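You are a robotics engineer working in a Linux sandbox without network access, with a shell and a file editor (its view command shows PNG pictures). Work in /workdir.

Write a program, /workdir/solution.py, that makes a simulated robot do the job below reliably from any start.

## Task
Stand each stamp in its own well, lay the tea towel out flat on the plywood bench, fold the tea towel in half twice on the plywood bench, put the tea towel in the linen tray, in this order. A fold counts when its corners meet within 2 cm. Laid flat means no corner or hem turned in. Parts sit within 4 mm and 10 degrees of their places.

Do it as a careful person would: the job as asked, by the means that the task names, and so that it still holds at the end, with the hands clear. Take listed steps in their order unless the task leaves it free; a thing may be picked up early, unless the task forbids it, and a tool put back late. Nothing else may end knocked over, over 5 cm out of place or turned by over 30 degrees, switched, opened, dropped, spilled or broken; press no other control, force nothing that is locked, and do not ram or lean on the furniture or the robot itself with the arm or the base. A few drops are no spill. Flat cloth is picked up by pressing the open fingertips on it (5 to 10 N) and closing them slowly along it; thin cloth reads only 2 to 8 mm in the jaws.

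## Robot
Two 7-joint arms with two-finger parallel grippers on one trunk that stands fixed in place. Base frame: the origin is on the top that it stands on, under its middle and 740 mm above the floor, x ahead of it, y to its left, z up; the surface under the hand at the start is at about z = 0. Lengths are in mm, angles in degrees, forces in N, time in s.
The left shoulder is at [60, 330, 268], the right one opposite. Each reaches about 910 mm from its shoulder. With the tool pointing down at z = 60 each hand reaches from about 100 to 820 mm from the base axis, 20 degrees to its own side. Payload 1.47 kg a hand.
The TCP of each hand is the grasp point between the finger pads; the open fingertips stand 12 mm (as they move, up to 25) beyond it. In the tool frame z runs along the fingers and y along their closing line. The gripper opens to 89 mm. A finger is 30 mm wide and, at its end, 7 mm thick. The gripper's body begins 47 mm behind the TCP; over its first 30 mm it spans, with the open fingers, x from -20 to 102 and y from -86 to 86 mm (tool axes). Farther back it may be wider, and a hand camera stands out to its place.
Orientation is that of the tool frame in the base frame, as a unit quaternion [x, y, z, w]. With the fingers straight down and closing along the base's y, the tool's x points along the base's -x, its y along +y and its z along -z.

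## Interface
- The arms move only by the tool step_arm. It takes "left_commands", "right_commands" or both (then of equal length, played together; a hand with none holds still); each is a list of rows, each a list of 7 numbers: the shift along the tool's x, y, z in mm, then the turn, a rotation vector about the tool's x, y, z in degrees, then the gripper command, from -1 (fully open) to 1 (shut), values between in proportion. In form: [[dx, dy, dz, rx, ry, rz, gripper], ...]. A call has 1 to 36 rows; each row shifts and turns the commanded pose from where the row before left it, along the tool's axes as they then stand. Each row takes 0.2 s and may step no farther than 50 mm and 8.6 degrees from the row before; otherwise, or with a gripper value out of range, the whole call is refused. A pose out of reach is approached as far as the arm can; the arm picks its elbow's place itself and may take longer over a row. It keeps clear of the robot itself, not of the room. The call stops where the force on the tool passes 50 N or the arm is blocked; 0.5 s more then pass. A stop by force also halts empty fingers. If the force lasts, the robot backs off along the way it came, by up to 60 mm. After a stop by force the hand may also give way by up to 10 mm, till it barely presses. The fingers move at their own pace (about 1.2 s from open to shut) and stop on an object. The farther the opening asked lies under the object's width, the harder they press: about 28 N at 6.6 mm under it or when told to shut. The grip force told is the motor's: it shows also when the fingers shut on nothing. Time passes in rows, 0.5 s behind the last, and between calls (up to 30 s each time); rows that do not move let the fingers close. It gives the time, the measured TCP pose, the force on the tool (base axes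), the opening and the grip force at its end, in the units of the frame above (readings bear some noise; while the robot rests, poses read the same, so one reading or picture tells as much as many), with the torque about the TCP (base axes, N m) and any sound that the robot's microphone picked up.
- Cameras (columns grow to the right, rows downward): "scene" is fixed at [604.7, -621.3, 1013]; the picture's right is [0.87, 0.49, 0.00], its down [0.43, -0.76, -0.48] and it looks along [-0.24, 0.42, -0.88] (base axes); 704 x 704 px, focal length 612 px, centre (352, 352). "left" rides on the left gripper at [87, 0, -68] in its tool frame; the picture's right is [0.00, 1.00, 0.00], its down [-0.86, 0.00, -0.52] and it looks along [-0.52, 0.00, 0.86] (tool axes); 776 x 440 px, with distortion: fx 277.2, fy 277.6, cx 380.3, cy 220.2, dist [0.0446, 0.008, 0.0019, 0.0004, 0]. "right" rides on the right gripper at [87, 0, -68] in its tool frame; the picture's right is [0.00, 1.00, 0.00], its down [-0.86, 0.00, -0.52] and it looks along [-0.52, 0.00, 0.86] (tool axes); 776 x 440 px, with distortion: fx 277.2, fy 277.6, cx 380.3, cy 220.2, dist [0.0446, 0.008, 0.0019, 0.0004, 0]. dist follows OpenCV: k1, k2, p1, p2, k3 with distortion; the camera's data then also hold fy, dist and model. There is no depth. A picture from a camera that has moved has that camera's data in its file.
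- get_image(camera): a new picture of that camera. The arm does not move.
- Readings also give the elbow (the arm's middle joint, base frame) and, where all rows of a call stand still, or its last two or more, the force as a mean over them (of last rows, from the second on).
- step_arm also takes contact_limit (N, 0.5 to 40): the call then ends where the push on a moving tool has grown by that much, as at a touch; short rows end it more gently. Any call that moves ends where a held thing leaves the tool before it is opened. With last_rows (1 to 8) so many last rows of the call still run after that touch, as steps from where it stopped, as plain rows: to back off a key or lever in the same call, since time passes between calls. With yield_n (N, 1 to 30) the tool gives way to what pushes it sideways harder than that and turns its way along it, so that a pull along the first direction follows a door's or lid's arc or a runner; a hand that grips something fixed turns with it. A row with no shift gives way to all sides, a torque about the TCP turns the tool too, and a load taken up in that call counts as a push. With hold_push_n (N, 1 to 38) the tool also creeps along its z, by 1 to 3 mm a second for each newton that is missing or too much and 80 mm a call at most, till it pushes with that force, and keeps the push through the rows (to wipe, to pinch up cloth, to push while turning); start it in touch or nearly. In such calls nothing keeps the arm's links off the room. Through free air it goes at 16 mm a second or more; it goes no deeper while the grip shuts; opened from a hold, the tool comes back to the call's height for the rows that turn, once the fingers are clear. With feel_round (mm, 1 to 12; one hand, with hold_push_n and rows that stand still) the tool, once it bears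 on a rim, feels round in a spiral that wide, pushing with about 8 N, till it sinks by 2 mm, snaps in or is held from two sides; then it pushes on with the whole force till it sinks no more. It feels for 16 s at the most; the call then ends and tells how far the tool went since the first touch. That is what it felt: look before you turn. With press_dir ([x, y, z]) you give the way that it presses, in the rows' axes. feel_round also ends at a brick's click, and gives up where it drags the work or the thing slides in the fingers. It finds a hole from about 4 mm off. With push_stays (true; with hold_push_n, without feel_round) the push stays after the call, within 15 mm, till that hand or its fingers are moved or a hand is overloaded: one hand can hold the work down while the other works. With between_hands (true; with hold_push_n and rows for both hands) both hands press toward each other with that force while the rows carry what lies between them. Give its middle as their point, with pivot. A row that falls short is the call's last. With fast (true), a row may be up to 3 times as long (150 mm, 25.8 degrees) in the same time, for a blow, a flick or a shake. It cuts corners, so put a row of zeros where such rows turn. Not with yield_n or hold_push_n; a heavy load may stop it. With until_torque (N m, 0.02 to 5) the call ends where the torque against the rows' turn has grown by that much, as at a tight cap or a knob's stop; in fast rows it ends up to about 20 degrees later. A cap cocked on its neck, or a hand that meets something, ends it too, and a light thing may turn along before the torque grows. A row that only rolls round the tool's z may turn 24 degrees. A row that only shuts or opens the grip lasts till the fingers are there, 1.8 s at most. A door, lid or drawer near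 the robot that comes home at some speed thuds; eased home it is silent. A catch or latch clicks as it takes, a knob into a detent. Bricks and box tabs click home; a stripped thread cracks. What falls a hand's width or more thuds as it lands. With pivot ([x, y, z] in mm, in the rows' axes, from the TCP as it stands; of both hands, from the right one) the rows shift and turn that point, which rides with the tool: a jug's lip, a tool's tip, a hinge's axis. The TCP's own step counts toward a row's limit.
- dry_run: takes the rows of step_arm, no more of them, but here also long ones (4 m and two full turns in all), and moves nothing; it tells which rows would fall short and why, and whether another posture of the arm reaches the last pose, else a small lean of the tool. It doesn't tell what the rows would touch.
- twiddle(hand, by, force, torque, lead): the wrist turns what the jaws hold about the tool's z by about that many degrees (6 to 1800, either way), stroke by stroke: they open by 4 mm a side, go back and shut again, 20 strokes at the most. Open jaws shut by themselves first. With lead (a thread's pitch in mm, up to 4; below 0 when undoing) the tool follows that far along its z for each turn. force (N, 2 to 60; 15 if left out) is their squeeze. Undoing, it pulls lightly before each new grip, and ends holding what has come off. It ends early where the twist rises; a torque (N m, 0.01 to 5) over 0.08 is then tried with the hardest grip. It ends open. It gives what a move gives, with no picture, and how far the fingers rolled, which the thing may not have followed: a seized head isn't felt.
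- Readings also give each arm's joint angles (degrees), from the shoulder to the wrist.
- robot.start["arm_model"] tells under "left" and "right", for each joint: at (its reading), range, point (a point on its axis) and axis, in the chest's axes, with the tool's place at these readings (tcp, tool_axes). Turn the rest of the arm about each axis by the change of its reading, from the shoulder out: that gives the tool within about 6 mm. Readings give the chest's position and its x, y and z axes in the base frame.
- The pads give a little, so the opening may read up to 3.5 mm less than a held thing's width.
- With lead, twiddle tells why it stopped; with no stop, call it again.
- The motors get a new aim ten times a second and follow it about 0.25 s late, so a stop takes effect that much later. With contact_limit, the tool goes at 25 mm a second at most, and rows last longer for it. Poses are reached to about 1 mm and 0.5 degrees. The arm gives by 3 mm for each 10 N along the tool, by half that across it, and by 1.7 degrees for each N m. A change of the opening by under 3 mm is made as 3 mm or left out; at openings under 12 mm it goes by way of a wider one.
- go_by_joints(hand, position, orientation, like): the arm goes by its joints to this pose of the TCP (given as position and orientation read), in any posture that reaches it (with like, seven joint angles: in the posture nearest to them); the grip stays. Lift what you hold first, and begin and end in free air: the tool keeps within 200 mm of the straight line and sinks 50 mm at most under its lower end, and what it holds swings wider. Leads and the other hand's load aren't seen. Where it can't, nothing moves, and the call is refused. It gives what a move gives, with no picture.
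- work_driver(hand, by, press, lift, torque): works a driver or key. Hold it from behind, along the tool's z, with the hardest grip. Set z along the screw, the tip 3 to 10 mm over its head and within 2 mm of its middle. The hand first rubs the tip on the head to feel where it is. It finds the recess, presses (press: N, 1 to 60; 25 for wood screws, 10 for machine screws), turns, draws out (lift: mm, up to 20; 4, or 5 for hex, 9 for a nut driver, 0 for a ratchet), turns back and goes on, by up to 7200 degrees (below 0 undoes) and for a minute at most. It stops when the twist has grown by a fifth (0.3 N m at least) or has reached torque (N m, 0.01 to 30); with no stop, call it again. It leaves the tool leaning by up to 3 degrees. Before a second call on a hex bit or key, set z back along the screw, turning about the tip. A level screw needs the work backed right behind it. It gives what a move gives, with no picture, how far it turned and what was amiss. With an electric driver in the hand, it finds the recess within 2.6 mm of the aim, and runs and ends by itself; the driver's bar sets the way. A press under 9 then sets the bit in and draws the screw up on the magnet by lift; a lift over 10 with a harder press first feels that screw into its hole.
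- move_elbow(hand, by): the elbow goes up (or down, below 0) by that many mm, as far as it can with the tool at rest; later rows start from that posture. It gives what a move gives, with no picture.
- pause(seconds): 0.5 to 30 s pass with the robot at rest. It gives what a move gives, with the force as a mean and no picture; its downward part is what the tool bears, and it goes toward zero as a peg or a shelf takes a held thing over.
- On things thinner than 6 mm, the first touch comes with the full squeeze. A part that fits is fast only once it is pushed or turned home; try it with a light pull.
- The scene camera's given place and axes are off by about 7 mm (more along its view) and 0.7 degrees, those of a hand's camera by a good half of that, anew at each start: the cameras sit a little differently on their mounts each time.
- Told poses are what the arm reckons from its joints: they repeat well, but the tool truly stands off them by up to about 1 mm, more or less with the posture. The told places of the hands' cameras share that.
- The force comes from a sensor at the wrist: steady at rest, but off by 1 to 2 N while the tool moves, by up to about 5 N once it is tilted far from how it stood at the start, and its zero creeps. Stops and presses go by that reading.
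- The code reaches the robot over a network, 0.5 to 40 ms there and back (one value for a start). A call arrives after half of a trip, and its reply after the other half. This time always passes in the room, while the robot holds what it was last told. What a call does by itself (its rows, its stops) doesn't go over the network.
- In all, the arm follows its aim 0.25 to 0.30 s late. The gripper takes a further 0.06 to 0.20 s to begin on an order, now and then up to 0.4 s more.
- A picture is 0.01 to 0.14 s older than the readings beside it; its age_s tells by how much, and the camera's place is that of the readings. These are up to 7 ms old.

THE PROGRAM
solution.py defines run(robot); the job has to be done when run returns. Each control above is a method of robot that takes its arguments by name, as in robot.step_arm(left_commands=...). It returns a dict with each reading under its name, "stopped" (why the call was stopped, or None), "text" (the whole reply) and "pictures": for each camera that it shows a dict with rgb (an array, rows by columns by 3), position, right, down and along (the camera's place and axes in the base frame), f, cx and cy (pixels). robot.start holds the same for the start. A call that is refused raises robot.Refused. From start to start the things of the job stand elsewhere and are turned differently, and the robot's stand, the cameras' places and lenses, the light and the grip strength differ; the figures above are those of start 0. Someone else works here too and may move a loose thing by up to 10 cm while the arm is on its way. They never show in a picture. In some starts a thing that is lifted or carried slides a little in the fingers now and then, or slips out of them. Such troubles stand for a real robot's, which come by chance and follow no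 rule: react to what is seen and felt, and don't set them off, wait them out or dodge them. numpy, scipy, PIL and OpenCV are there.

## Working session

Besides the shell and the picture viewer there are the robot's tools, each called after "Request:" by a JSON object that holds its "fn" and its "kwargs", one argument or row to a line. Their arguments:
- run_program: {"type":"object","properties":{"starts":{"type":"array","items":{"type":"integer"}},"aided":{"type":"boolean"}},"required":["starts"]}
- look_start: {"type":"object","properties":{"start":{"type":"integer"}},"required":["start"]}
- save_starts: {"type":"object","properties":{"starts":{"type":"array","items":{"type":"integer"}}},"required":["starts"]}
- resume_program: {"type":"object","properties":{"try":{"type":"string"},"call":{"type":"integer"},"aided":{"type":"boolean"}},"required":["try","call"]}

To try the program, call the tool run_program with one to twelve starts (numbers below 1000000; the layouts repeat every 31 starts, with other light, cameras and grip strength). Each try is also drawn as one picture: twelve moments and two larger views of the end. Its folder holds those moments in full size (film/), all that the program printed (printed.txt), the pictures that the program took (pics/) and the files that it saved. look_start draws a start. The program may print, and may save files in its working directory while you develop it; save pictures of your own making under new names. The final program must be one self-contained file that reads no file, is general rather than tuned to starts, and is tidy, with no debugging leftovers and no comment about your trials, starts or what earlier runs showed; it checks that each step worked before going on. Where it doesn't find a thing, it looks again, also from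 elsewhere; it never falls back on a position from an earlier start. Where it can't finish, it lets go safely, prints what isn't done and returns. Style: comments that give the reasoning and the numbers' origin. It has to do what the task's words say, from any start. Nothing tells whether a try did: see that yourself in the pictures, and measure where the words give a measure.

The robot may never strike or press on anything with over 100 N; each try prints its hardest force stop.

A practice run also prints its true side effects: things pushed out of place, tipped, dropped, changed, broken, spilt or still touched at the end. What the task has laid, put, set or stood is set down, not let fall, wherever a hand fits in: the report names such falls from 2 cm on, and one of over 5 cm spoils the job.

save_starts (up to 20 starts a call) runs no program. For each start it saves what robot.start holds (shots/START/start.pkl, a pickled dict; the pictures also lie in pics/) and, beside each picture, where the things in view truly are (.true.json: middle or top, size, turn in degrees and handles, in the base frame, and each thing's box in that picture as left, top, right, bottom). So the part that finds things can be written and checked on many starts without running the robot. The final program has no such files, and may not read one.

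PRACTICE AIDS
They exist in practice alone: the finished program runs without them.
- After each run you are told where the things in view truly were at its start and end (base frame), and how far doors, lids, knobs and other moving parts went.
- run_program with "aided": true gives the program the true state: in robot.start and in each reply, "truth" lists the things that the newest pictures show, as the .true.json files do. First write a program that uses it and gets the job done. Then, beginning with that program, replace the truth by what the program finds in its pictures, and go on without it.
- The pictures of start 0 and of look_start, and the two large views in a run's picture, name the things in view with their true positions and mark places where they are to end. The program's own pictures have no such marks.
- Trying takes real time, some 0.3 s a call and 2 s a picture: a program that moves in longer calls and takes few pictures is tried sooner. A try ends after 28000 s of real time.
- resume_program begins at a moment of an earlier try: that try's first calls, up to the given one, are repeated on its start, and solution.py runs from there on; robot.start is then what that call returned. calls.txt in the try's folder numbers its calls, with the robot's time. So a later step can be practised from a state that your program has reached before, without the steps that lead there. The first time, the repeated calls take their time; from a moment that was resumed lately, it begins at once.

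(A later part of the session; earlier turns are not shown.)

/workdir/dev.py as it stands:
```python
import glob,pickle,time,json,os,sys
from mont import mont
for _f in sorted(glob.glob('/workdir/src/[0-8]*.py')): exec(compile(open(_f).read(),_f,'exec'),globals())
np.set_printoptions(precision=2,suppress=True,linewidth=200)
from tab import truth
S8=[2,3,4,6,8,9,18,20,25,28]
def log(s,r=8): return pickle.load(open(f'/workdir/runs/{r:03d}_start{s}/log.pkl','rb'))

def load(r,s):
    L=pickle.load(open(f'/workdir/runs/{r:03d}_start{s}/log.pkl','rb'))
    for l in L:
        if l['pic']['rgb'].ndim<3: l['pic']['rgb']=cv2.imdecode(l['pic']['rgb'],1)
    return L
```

```bash
cd /workdir && cat src/80_job.py
```

```text
# ---------------------------------------------------------------- spreading and folding the towel

BOARD_ROOM, TRAY_ROOM = 195.0, 205.0  # what the turning towel and the leaning hands need beside the lane's middle
LEANING_REACH = 845.0                 # from the shoulder to the fingertips of a hand that leans in by 40 degrees
NEAREST_CROSSING = 222.0              # the least x of the left fingertips in front of the right shoulder
# How far corners stick out to be taken, by layers. Past 30 mm the lower of several curls down, out of the jaws' way.
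OVERHANG = {1: 30.0, 2: 23.0, 4: 25.0}
BITE = {1: 20.0, 2: 23.0, 4: 28.0}    # how far the fingers reach in from the side; layers may differ by 10 mm
TWIST = 1.13                          # cloth twists round the fingertips, so they turn that much more than it is to
SQUARE = 6.0                          # the slant, in mm over the towel's length, that a fold takes up unnoticed
# The hands' height, lean and roll on the way down in a fold: at the top, ..., for the check, ..., at the end.
# They roll with the cloth, from hanging to lying.
FIRST_FOLD = [(204, 55, 80), (165, 55, 80), (105, 52, 88), (60, 45, 35), (24, 45, 8), (15, 45, 0)]
SECOND_FOLD = [(145, 55, 90), (110, 52, 100), (58, 47, 112), (24, 45, 148), (17, 45, 155)]


class Undone(Trouble):
    """The towel doesn't lie folded as it should, and has to be spread anew."""


class Hopeless(Trouble):
    """All that could be tried has been tried."""


class TowelJob:
    """Both hands spread the towel, fold it twice and lay it in the tray. Each step takes the end that faces
    the bench's front edge, in a lane between the stamp board and the tray."""

    def __init__(self, cloth, boxes):
        self.arms, self.cloth, self.boxes = cloth.arms, cloth, boxes
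        corners = np.vstack([middle + turned(rectangle(*size), yaw) for middle, yaw, size in boxes])
        self.board_side, self.board_end = corners[:, 1].min(), corners[:, 0].max()
        self.tray, self.tray_shift, self.front, self.lane = None, np.zeros(2), None, -50.0
        self.pattern, self.tugs, self.pulls, self.short_diagonal = None, 0, 0, None

    def at(self, back, span):
        """Two places astride the lane, that far back from the front edge."""
        return pair_at([(self.front or self.board_end) - back, self.lane], 90, span)

    # ---- looking

    def look_down(self, hand, point, yaw, height=480.0):
        """A picture from above a point; at 480 mm it takes in the whole towel."""
        self.cloth.park([one for one in SIDE if one != hand or self.arms.tip(hand)[2] < 250 or self.arms.wound(hand)])
        aim = pose([0, 0, height - 90], yaw, WIDE, 16)
        aim[:2] = point - 20 * heading(yaw) - (tool_axes(aim) @ CAMERA)[:2]
        self.arms.go({hand: [aim]})
        return self.arms.look(hand)

    def look(self, ahead=390.0, layers=1):
        """The towel, sought in the lane and then to either side of it."""
        seen, y = None, self.lane
        for step in (-150, 300, -150, 0):
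            view = self.look_down(LEFT, np.array([ahead, np.clip(y, -230, 130)]), -270, 480 if layers == 1 else 430)
            tw("S" if layers == 1 else "F%d" % (layers // 2), mount=self.arms.mount[LEFT], top=0)  #DBG
            try:
                seen = Sighting(view, self.boxes, layers)
            except Trouble:
                y += step
                continue
            self.front = self.front or seen.front_edge(self.board_end + 10)
            if seen.trace(self.front, self.boxes + [self.tray]).whole or abs(seen.box[0][1] - y) < 15:
                break
            y = seen.box[0][1]
        if seen is None:
            raise Undone("the tea towel wasn't found")
        return seen

    # ---- the tray

    def find_tray(self):
        place = np.array([400.0, -400.0]) if self.tray is None else self.tray[0]
        for shift in ([0, 0], [0, -120], [60, 100]):
            box, score = spot_tray(self.look_down(RIGHT, place + shift, -90), place + shift, 160)
            t = TRUTH.get("linen tray"); note("EXP tray", box[:2], round(score, 2), t and box[0] - (t.get("top") or t["centre"])[:2]); remember(tag="tray")  #DBG
            if score > 0.55:
                self.tray = box
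                return
        raise Trouble("the linen tray wasn't found")

    def shift_tray(self, by):
        """Take the tray by its right wall, and slide it by that much."""
        middle, yaw, size = self.tray
        wall = middle + turned([0, 3 - size[1] / 2], yaw)
        hold = nearest(yaw, easy_yaw(RIGHT, wall), 180)
        grip, end = (tip_pose(RIGHT, at_height(place, TRAY_FLOOR + 7), hold, 32, level=True) for place in (wall, wall + by))
        self.cloth.hover({RIGHT: grip})
        if self.arms.move({RIGHT: [grip]}, 5.0, contact_limit=4):
            raise Trouble("the fingers missed the tray's wall")
        self.arms.grip({RIGHT: 0.0})
        note("EXP wall", self.arms.width(RIGHT), by)  #DBG
        if self.arms.width(RIGHT) > 1:
            start = self.arms.tip(RIGHT)[:2]
            self.arms.move({RIGHT: [changed(end, opening=0.0)]}, 5.0, contact_limit=12)
            self.tray_shift += self.arms.tip(RIGHT)[:2] - start
        self.arms.grip({RIGHT: 32.0})
        self.arms.move({RIGHT: [changed(self.arms.pose(RIGHT), up=32)]}, 10.0)
        self.find_tray()

    def clear_lane(self):
        """Choose the lane. Where it is too narrow, the tray stands aside till it is needed."""
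        self.find_tray()
        for _ in range(3):
            middle, yaw, size = self.tray
            least = (middle + turned(rectangle(*size), yaw))[:, 1].max() + TRAY_ROOM
            self.lane = min(max(least, -50), self.board_side - BOARD_ROOM)
            if least < self.lane + 8:
                return
            self.shift_tray([0, self.lane - least - 3])
        raise Trouble("there is no room to spread the tea towel")

    def place_tray(self, shift, slack):
        """Bring the tray to that far from its own place."""
        for _ in range(3):
            if np.linalg.norm(shift - self.tray_shift) > slack:
                self.shift_tray(shift - self.tray_shift)

    # ---- taking an end

    def take_end(self, seen, corners, layers):
        """Slide an end out over the front edge, and take it by its corners. Returns the motion of the towel."""
        width, outward = np.linalg.norm(corners[0] - corners[1]), turned(unit(corners[0] - corners[1]), -90)
        motion = sheet_through(corners, self.at(-OVERHANG[layers], width), 1)
        if layers == 1:  # a single layer can only be pulled, by both corners
            points = dict(zip(SIDE, pair_at(corners.mean(0) - 50 * outward, bearing(outward) + 90, width - 90)))
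            turn, yaw, opening = motion.yaw, -180 - motion.yaw, 50.0
        else:
            points = {RIGHT: corners.mean(0) - 0.33 * seen.box[2][0] * outward}
            turn, yaw, opening = TWIST * motion.yaw, -90 - motion.yaw, 80.0
        middle = np.mean(list(points.values()), 0)
        marks = seen.shapes[(seen.shapes[:, 3] > 0.6) & ((corners[0] - seen.shapes[:, :2]) @ outward < 310)]
        self.cloth.slide(points, yaw, opening, layers, [[*motion.point(middle) - middle, turn, 0]], marks)
        self.cloth.reach_out(motion.point(corners))
        marks = marks[motion.point(marks[:, :2])[:, 0] < self.front - 20]
        fit = Fit(motion, marks, whole_shapes(self.arms.look(LEFT), layers))
        tw("out", mount=self.arms.mount[LEFT], marks=marks, motion=(motion.middle, motion.yaw))  #DBG
        if fit.count < 3:
            raise Trouble("the tea towel didn't slide to the edge")
        ends = fit.points(corners)
        note("EXP out", fit.count, len(marks), I(ends - motion.point(corners)), "true", I(near_true(self, ends) - ends))  #DBG
        if np.abs(ends - motion.point(corners))[:, 0].max() > (12 if layers == 1 else 7):
            raise Trouble("the tea towel didn't slide to the edge")
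        self.cloth.take_corners(self.front, ends[:, 1], BITE[layers])
        return fit.sheet

    def hang(self):
        """Lift the held hem till the towel hangs free in front of the bench. Returns the stations that draw it
        back on over the edge, which strips out a lower hem that would curl under, and the hands' span."""
        span, top, self.short_diagonal = self.cloth.span() - 4, TOWEL[0] + 6, None
        self.cloth.carry([(self.cloth.tips(), 20, 55)] + [(self.at(back, span), *rest) for back, *rest in (
            (0, 90, 55, 40, -5), (30, 220, 60, 80, -10), (20, 340, 60, 80, -20), (0, top, 60, 80, -30),
            (-28, top, 60, 80, -35))], 30.0)
        snap(self.arms, "hang", "scene"); c = own4(); d = lambda i, j: np.linalg.norm(c[i] - c[j]); say("EXP hang slant %.1f" % ((d(0, 2) - d(1, 3)) * 0.87))  #DBG
        return [(self.at(back, span), *rest) for back, *rest in (
            (-28, top, 60, 80, -35), (-28, top - 89, 60, 80, -30), (70, top - 124, 60, 80, -10), (180, 255, 55, 80, 5))], span

    # ---- spreading

    def turn_by_corners(self):
        """Lay the towel on its other face. It is let go on the slope, still taut, so the hem falls outward."""
        stations, span = self.hang()
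        back = min(X["over"], self.front - 185)
        self.cloth.carry(stations + [(self.at(back - 100, span), 165, 50, 100, 22), (self.at(back, span), 80, 48, 130, 32)], 20.0)
        snap(self.arms, "low", "scene")  #DBG
        self.arms.step({hand: [changed(self.arms.pose(hand), opening=30)] * 4 for hand in SIDE})
        self.cloth.by_corners = False
        self.arms.go({hand: [changed(self.arms.pose(hand), back=45), changed(self.arms.pose(hand), back=45, up=70) + [25, 0, 0, 0, 0, 0, 0],
                             changed(corner_pose(hand, place, 200, 30, 40), opening=50)]
                      for hand, place in zip(SIDE, self.at(200, span + 60))}, 20.0)

    def turn_by_ridges(self, length):
        """Lift two ridges till `length` mm of towel hang free, and draw it back on over the front edge."""
        tips, bar, span = self.cloth.tips(), self.cloth.bar, self.cloth.span()
        start, turn, top = tips.mean(0), nearest(90 - bar, 0), length + 10
        way = self.at(40, 0)[0] - start
        self.cloth.lead([(pair_at(start + way * gone, bar + turn * turning, span), z) for gone, turning, z in (
            (0, 0, 40), (0.1, 0.3, top * 0.35), (0.3, 0.65, top * 0.7), (0.6, 0.9, top * 0.92), (1, 1, top))], 30.0)
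        self.cloth.lead([(self.at(40, 268), top)], 5.0, contact_limit=3)  # draws out the pleats between the hands
        span, end = self.cloth.span() - 6, min(length + 22, self.front - 170)
        self.cloth.lead([(self.at(back, span), z) for back, z in (
            (-30, top), (-30, top - 5), (-30, top - 75), (80, top - 130), (end - 130, 70), (end - 40, 16), (end, 6))])
        self.cloth.drop_ridges()

    def open_column(self, seen):
        """The two ends of a column near a short hem that lies open to view, and its number; or None.
        The second column is the better one: it leaves cloth on both sides of the fingers."""
        shown, options = seen.shares.reshape(7, 5) > 0.5, []
        for column, beside in ((0, 1), (6, 5), (1, 2), (5, 4)):
            ends = seen.places[[5 * column, 5 * column + 4]]
            if (shown[[column, beside]][:, [0, 4]].all() and np.linalg.norm(ends[0] - ends[1]) > 175
                    and ends[:, 1].max() < self.board_side - 15 and ends[:, 0].max() < self.front - 20):
                score = shown[[column, beside]].sum() + ends[:, 0].mean() / 100 + 4 * (column in (1, 5))
                options.append((score, ends + np.outer([8, -8], unit(ends[0] - ends[1])), column))
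        return max(options, key=lambda option: option[0])[1:] if options else None

    def tug(self, seen, fit):
        """Draw a corner toward where it belongs, seen from the smoothest part; that opens the pleats."""
        middle, options = seen.places[seen.known].mean(0), []
        for corner in rectangle(*TOWEL):
            cell = np.where(seen.shares > 0.4, np.linalg.norm(SPOTS - corner, axis=1), np.inf).argmin()
            place = seen.places[cell]
            pull = fit.sheet.point(SPOTS[cell]) - place if fit else 120 * unit(place - middle)
            hidden = (seen.shares[CELLS[:, 1] == CELLS[cell, 1]] < 0.5).sum()
            options.append((min(np.linalg.norm(pull), 140) + 20 * hidden - np.linalg.norm(SPOTS[cell] - corner), place, pull))
        _, place, pull = sorted(options, key=lambda option: -option[0])[self.tugs // 2 % 4]
        if middle[0] > self.front - 130:  # a towel that doesn't open follows the tugs, and must not go over the edge
            place = min(seen.places[seen.known], key=lambda point: point[0])
            pull = np.array([-140, self.lane - middle[1]])
        self.tugs += 1
        end = np.clip(place + unit(pull) * np.clip(np.linalg.norm(pull), 70, 140),
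                      [150, self.lane - 170], [self.front - 40, self.board_side - 25])
        hand = LEFT if place[1] > -150 else RIGHT
        yaw = nearest(bearing(pull) + 90, easy_yaw(hand, place), 180)
        self.cloth.take_ridges({hand: place}, {hand: yaw})
        self.arms.go({hand: [tip_pose(hand, at_height(place + (end - place) * gone, z), yaw, 0)
                             for gone, z in ((0, 30), (0.3, 80), (0.8, 70), (1, 14))]}, 20.0)
        self.cloth.drop_ridges()

    def draw_back(self, seen, fit):
        """Pull a smooth towel that sticks out over the front edge back onto the bench, by its near part."""
        places = fit.places[(fit.places[:, 0] > 225) & (fit.places[:, 0] < max(fit.places[:, 0].min() + 85, 300))]
        if len(places) < 2 or np.ptp(places[:, 1]) < 200:
            return False
        by = np.clip(fit.points(rectangle(*TOWEL))[:, 0].max() - self.front + 22, 18, 80)
        note("EXP draw back", round(by))  #DBG
        self.cloth.slide({LEFT: places[places[:, 1].argmax()], RIGHT: places[places[:, 1].argmin()]},
                         -180, 50.0, 1, [[-by, 0, 0, 0]], seen.shapes)
        return True

    def square_up(self, seen, far, near):
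        """Woven cloth keeps a slant that it was once pulled into, and then no fold brings its corners together.
        Drawing out the shorter diagonal takes the slant away. Returns whether that was needed."""
        diagonals = np.array([(far[0], near[1]), (near[0], far[1])])
        lengths = np.linalg.norm(diagonals[:, 0] - diagonals[:, 1], axis=1)
        short = self.short_diagonal = lengths.argmin() if self.short_diagonal is None else self.short_diagonal
        # Some 8 mm of the old slant come back while the towel hangs, so it is drawn that much past square.
        slant = (lengths[1 - short] - lengths[short]) * np.linalg.norm(TOWEL) / (2 * TOWEL[1]) + X["past"]
        c = own4(); d = lambda i, j: np.linalg.norm(c[i] - c[j]); say("EXP slant %.1f true %.1f" % (slant - X["past"], (d(0, 2) - d(1, 3)) * 0.87), I([d(0, 1), d(2, 3), d(0, 3), d(1, 2)]), self.arms.now["time"])  #DBG
        if abs(slant) < SQUARE or self.pulls > 2:
            return False
        ends = diagonals[short if slant > 0 else 1 - short]
        way = unit(ends[0] - ends[1])
        # The pads stand 48 mm inside the corners, or as far as the hand needs to keep clear of the robot.
        points = {hand: end - SIDE[hand] * way * max(48, (165 - end[0]) / abs(way[0])) for hand, end in zip(SIDE, ends)}
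        # The wrists give by 7 mm; then each mm takes 2 mm of slant away, of which a few come back.
        self.cloth.slide(points, None, 30.0, 1, [[0, 0, 0, 9 + 0.55 * min(abs(slant), 34)]], seen.shapes)
        self.pulls += 1
        return True

    def spread(self):
        """Work on the towel till it lies flat and square. Returns the sighting that shows it so, and its far corners."""
        self.clear_lane()
        for _ in range(16):
            seen = self.look()
            fit = search(PRINT, seen.shapes)
            t = TRUTH.get("tea towel"); say("flat?", round(seen.flatness(), 1), fit and fit.count, seen.overhangs, t and t["lies_open"], I(arcs(self)[:, 0]), self.arms.now["time"])  #DBG
            if seen.overhangs and fit and fit.count > 14 and self.draw_back(seen, fit):
                continue
            column = max((0, 6), key=lambda c: np.mean([*seen.places[seen.known & (abs(CELLS[:, 0] - c) < 2), 0], 0]))
            far = seen.hem(column)
            if far is not None and np.subtract(*far)[1] > 200 and np.linalg.norm(np.subtract(*far)) > TOWEL[1] - 25:
                if seen.flatness() > FLAT:
                    self.take_end(seen, far, 1)
                    self.turn_by_corners()
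                elif not self.square_up(seen, far, seen.hem(6 - column)):
                    self.pattern = Pattern(seen, far, seen.hem(6 - column))
                    order(self, far, seen.hem(6 - column))  #DBG
                    return seen, far
            elif self.open_column(seen):
                ends, column = self.open_column(seen)
                self.cloth.take_ridges(*share_out(ends, self.at(380, 0)[0]))
                self.turn_by_ridges(TOWEL[0] / 2 + abs(SPOTS[5 * column, 0]) + 4)
            elif self.tugs < 10:
                self.tug(seen, fit)
            else:
                break
        raise Hopeless("the tea towel couldn't be laid flat")

    # ---- folding

    def lay_over(self, guess, lying, held, stations, layers):
        """Lay the held end on the lying one: ahead in the first fold, back in the second. Each end is given as
        its two corners and the marks next to it; `guess` is about where the lying one is.

        The hands come down a roof's slope, so that the part in the air hangs straight and pulls at nothing.
        Where the corners land is settled early, when the fold forms; the hands can change little at the end.
        So the print is checked half-way down, and if the fold isn't right, they go up and form it anew."""
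        span, (lead, aim, last, tries) = self.cloth.span(), X["F%d" % layers]
        for again in range(tries)[::-1]:
            fit = Fit(guess, lying[1], whole_shapes(self.arms.look(LEFT), layers))
            tw("apex", mount=self.arms.mount[LEFT])  #DBG
            if fit.count < 3:
                raise Undone("the tea towel shifted while it was folded")
            guess, corners = fit.sheet, fit.points(lying[0])
            across = unit(corners[0] - corners[1])
            onward, ends = turned(across, -90 if layers == 1 else 90), pair_at(corners.mean(0), bearing(across), span)
            note("EXP apex", fit.count, I(corners - [self.front, 0]), "true", I(near_true(self, corners, 1) - corners))  #DBG
            way = [(ends - onward * (z - lead + more), z, *angles) for (z, *angles), more in zip(stations, (28, 0, 0))]
            self.cloth.carry(way, 14.0)
            shapes = whole_shapes(self.arms.look(LEFT), layers + 2)
            tw("check", mount=self.arms.mount[LEFT])  #DBG
            own, places = pairs_of(sheet_through(held[0], corners, 1), held[1], shapes, 40)
            over = np.mean((places - sheet_through(held[0], corners, 1).point(own)) @ onward) if len(own) > 1 else aim
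            o2 = overshoot(sheet_through(held[0], corners, 1), held, shapes, onward); say("EXP lay", round(lead), "over", round(over), o2 is not None and I(o2), overshoot.more, self.arms.now["time"])  #DBG
            if abs(over - aim) < 6 or not again:
                break
            self.cloth.carry(way[::-1], 14.0)
            lead += np.clip(aim - over, -15, 15)
        # The lifted hem springs on as it lies down.
        self.cloth.carry(way[2:] + [(ends - onward * max(z - lead, last), z, *angles) for z, *angles in stations[3:]], 12.0)
        snap(self.arms, "laid", "scene"); note("EXP laid", gaps()); picture(self.arms, LEFT); tw("laid", mount=self.arms.mount[LEFT])  #DBG
        self.cloth.drop_corners(20 + 2 * layers)
        snap(self.arms, "folded", "scene"); report(self, "F%d" % layers, onward, across)  #DBG

    def fold_once(self):
        """The towel is hung up by its far hem and drawn back on till half of it lies; then that hem goes ahead."""
        seen, far = self.spread()
        self.take_end(seen, far, 1)
        stations, span = self.hang()
        self.cloth.carry(stations + [(self.at(340, span), 170, 50, 80, 25)], 20.0)
        self.cloth.carry([(self.at(340, span), 170, 50, 80, 25), (self.at(275, span), 196, 55, 80, 8),
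                          (self.at(236, span), *FIRST_FOLD[0])], 15.0)
        pattern = self.pattern
        self.lay_over(sheet_through(pattern.near, self.at(20, TOWEL[1]), -1), (pattern.near, pattern.part((-3, -2), (-2, 2))),
                      (pattern.far, pattern.part((1, 1), (-2, 2))), FIRST_FOLD, 1)

    def upper_marks(self, layers):
        """The marks that lie on top after one fold, or after two."""
        return self.pattern.part((1, 3), (-2, 2)) if layers == 2 else self.pattern.part((-3, -1), (-2, -1))

    def set_square(self, layers):
        """Turn the folded towel, clear of the front edge, till the end to be taken faces that edge.
        Returns a sighting of it there, and the fit of its upper layer."""
        middle, yaw, back = (TOWEL * [0.25, 0], 90, 205) if layers == 2 else (TOWEL / -4, 180, 150)
        place, marks = self.at(back, 0)[0], self.upper_marks(layers)
        for _ in range(4):
            seen = self.look(place[0], layers)
            fit = search(marks, seen.shapes, (1,))
            if fit is None or fit.count < 0.6 * len(marks):
                raise Undone("the tea towel doesn't lie folded")
            point, turn = fit.sheet.point(middle), nearest(yaw - fit.sheet.yaw, 0)
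            if abs(turn) < 15 and not seen.overhangs and np.abs(point - place).max() < 30:
                return seen, fit
            # The two fingertips stand along the longer side, or the cloth wrinkles round them.
            self.cloth.slide({RIGHT: point}, nearest(-90 - turn, easy_yaw(RIGHT, place) - turn / 2, 180), 80.0, layers,
                             [[*place - point, 0, 0]] + [[0, 0, TWIST * turn / 2, 0]] * 2, seen.shapes)
        raise Trouble("the tea towel couldn't be turned")

    def fold_again(self):
        """After a quarter turn the first fold lies to the right, and the far end goes back onto the near one."""
        seen, fit = self.set_square(2)
        pattern = self.pattern
        pattern.measure_fold(seen, fit)
        lying, held = pattern.folded_end(0), pattern.folded_end(1)
        say("EXP F1seen", I(seen.box[2]), "fold", I(pattern.fold), "true-est", I(pair_error(fit.points([lying[0], held[0]]))))  #DBG
        # The towel is narrower now, and the left elbow will swing out toward the wall.
        self.lane = np.clip(self.board_side - 235, self.lane - 40, self.lane)
        motion = self.take_end(seen, fit.points(held), 2)
        span = self.cloth.span() - 3
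        self.cloth.carry([(self.cloth.tips(), 20, 55), (self.at(-10, span), 60, 55, 30), (self.at(25, span), 105, 55, 65),
                          (self.at(88, span), *SECOND_FOLD[0])], 15.0)
        guess = Sheet(motion.point(fit.sheet.middle), fit.sheet.yaw + motion.yaw, 1)
        self.lay_over(guess, (lying, pattern.part((1, 3), (1, 2))),
                      (pattern.folded_end(1, lower=True), pattern.part((-3, -1), (-1, -1))), X.get("second", SECOND_FOLD), 2)

    # ---- into the tray

    def put_in_tray(self):
        """The packet hangs from its open end, so its layers can't slip apart. Its lower end is set
        into the near end of the tray, and the rest is laid along it."""
        seen, fit = self.set_square(4)
        corner = self.pattern.folded_end(1, lower=True)[0]
        corners = fit.points([corner, corner * [1, 0]])
        say("EXP F2seen", I(seen.box[2]), gaps(), "true-est", I(own4()[:, :2] - corners[0]), fit.count)  #DBG
        length = TOWEL[0] / 2 - 9
        top, end = length + TRAY_RIM + 18, length - 115
        self.find_tray()
        # The left hand has to reach the tray's far end, and to keep clear of the right arm at its near end.
        near, far = (self.tray[0] - self.tray_shift + turned([ahead, 56], self.tray[1]) for ahead in (-118, end))
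        ahead = max(NEAREST_CROSSING - near[0], 0)
        x, y = far + [ahead, 0] - SHOULDER[LEFT]
        self.place_tray([ahead, max(-y - np.sqrt(LEANING_REACH ** 2 - x ** 2), 0)], 8)
        self.take_end(seen, corners, 4)
        tips, span = self.cloth.tips(), self.cloth.span() - 2

        def over(ahead, z, lean, roll, tilt=None):
            middle, yaw, _ = self.tray
            tilt = 25 * ramp(middle[0] + ahead, 330, 200) if tilt is None else tilt  # room for the elbows
            return pair_at(middle + turned([ahead, 8], yaw), yaw + 90, span), z, lean, roll, tilt, yaw

        above = over(-118, top, 50, 60)
        self.cloth.carry([(tips, 20, 55), (tips - [25, 0], 70, 55, 24), (tips - [85, 0], 150, 55, 48),
                          (tips - [130, 0], top, 55, 60), above], 22.0)
        box, score = spot_tray(self.arms.look(LEFT), self.tray[0], 130)  # it may have been moved meanwhile
        tw("overtray", mount=self.arms.mount[LEFT], tray=self.tray); note("EXP overtray", box[0] - self.tray[0], round(score, 2))  #DBG
        if score > 0.45 and np.linalg.norm(box[0] - self.tray[0]) > 12:
            self.tray = box
            self.cloth.carry([above, over(-118, top, 50, 60)], 15.0)
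        stretch = -20 * ramp(np.linalg.norm(over(end, 0, 0, 0)[0][0] - SHOULDER[LEFT]), 740, LEANING_REACH)
        self.cloth.carry([over(-112, length + 12, 50, 60), over(-85, length - 12, 50, 60), over(end - 130, length * 0.66, 50, 60),
                          over(end - 60, 70, 45, 30, stretch * 0.7), over(end - 12, 32, 40, 0, stretch)], 14.0)
        self.cloth.carry([over(end, 15, 40, 0, stretch)], 5.0, contact_limit=4)
        snap(self.arms, "laid", "scene"); note("EXP laid", gaps())  #DBG
        self.cloth.drop_corners(26)

    def check_tray(self):
        """The packet's print has to lie smooth, and so that the packet is within the tray's walls."""
        view = self.look_down(RIGHT, self.tray[0], -90, 400)
        tw("T", top=0, tray=self.tray); report(self, "T", heading(self.tray[1]), heading(self.tray[1] + 90))  #DBG
        self.tray = spot_tray(view, self.tray[0], 130)[0]
        fit = search(self.upper_marks(4), whole_shapes(view, 4 + TRAY_FLOOR / LAYER), (1,))
        say("EXP in tray", fit and fit.count, fit and box_distance(fit.sheet.point(rectangle(*TOWEL / 2) - TOWEL / 4), self.tray))  #DBG
        if fit is None or box_distance(fit.sheet.point(rectangle(*TOWEL / 2) - TOWEL / 4), self.tray).max() > 0:
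            raise Hopeless("the tea towel doesn't lie well in the tray")

    def run(self):
        """Returns what isn't done, or None. The tray goes back to its place either way."""
        steps, done, fault = [self.fold_once, self.fold_again, self.put_in_tray, self.check_tray], 0, None
        for _ in range(7):
            try:
                while done < len(steps):
                    steps[done]()
                    done += 1
                fault = None
                break
            except Trouble as trouble:
                say("TROUBLE", done, str(trouble)[:120], self.arms.now["time"]); snap(self.arms, "trouble", "scene")  #DBG
                fault = str(trouble)
                done *= not isinstance(trouble, Undone)
                self.cloth.give_up_hold(self.at(290, 0)[0])
                if isinstance(trouble, Hopeless):
                    break
        for _ in range(3):
            try:
                if np.linalg.norm(self.tray_shift) > 25:
                    self.find_tray()
                    self.place_tray([0, 0], 25)
                return fault
            except Trouble:
                self.cloth.give_up_hold(None)
        return fault or "the tray isn't back in its place"
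```

```bash
cd /workdir && ls runs | sed 's/_start.*//' | sort | uniq -c | tr '\n' ' '; echo; for s in 2 4 7 10 11 20 27 5 8 9 13 14 15 16 19 21 23 24 25 26 28 29 30; do echo -n "$s: "; ls -d runs/*_start$s 2>/dev/null | sed 's/runs.//; s/_start.*//' | tr '\n' ' '; echo; done; cat v1.py; cat bx.sh build.sh
```

```text
      1 003       1 004       1 005       2 006       1 007      10 008       4 009       1 010       8 011       5 012       7 013       4 014      12 015      12 016       1 017       1 018      12 019      12 021      12 022      12 023      12 024      12 025      12 026      12 027      12 028       8 029       1 030      12 031       1 032       1 033      12 034 
2: 008 009 010 011 012 029 030 
4: 008 011 031 034 
7: 015 016 019 029 031 034 
10: 031 034 
11: 006 007 031 
20: 008 029 
27: 029 031 034 
5: 013 014 015 016 019 021 022 023 024 025 026 027 028 
8: 008 009 011 031 
9: 008 011 012 013 
13: 
14: 
15: 015 016 019 
16: 004 005 006 015 016 019 
19: 
21: 
23: 015 016 019 
24: 
25: 008 011 012 013 
26: 015 016 019 021 022 023 024 025 026 027 028 
28: 008 
29: 031 
30: 015 016 019 021 022 023 024 025 026 027 028 
# v1.py RUN:start:index ... : top views of S pictures with labels
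from dev import *
ims=[];H=230;n=4
for a in sys.argv[1:]:
    r,s,k=a.split(':');L=load(int(r),int(s));b=[t for l in L for n_,t in l['truth'].items() if n_=='stamp board'][0];bc=np.array((b.get('centre') or b['top'])[:2])
    S=[l for l in L if l.get('tag')=='S']
    for k in (range(len(S)) if k=='*' else eval('range(%s)'%k.replace('-',',')) if '-' in k else [int(k)]):
        l=S[k];t=l['truth']['tea towel'];m=np.array(t['centre'][:2]);G=Grid(m-H,m+H,2*H/(1800//n))
        v=View(l['pic'],l.get('mount',np.zeros(6)));im=np.ascontiguousarray(np.uint8(G.draw(v,v.rgb,4.))[::-1,::-1,::-1])
        def P(c): p=(np.array(c[:2])-G.low)/G.step;return int(im.shape[1]-1-p[1]),int(im.shape[0]-1-p[0])
        for i,c in enumerate(t['own_corners']): cv2.circle(im,P(c),3,(0,0,255),-1);cv2.putText(im,'ABCD'[i],P(c),0,.5,(0,0,255))
        try:
            seen=Sighting(v,[(bc,0.0,BOARD_SIZE)])
            for c in np.flatnonzero(seen.known): cv2.putText(im,'%d%d'%tuple(CELLS[c]),tuple(np.add(P(seen.places[c]),[-8,4])),0,.4,(0,0,0) if seen.shares[c]>.5 else (120,120,120),1)
        except Trouble: pass
        cv2.putText(im,'%s/%s/%d'%(r,s,k),(3,14),0,.5,(255,0,0));ims.append(im)
mont(ims,n,'v/a.jpg')
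#!/bin/sh
# bx.sh 'VAR dict'
cd /workdir; (cat src/*.py x2/ident.py; echo "VAR=$1") > solution.py; python3 -m py_compile solution.py
#!/bin/sh
# build.sh [final]
cd /workdir
if [ "$1" = final ]; then cat src/*.py | python3 -c "
import sys
out=[];dedent=None
for l in sys.stdin.read().split('\n'):
    if l.endswith('#DBG'): continue
    out.append(l)
print('\n'.join(out).rstrip())" > solution.py
else cat src/*.py > solution.py; fi
python3 -m py_compile solution.py && wc -l solution.py
```

```bash
cd /workdir && python3 v1.py 34:4:0-4 34:7:0-4 34:27:0-4 34:10:0-4 && cp v/a.jpg v/b.jpg && python3 v1.py 31:4:0-2 31:7:0-2 31:27:0-2 31:10:0-2 31:11:0-2 29:20:0-2 29:2:0-2 29:7:0-2
```

```text
(no output)
```

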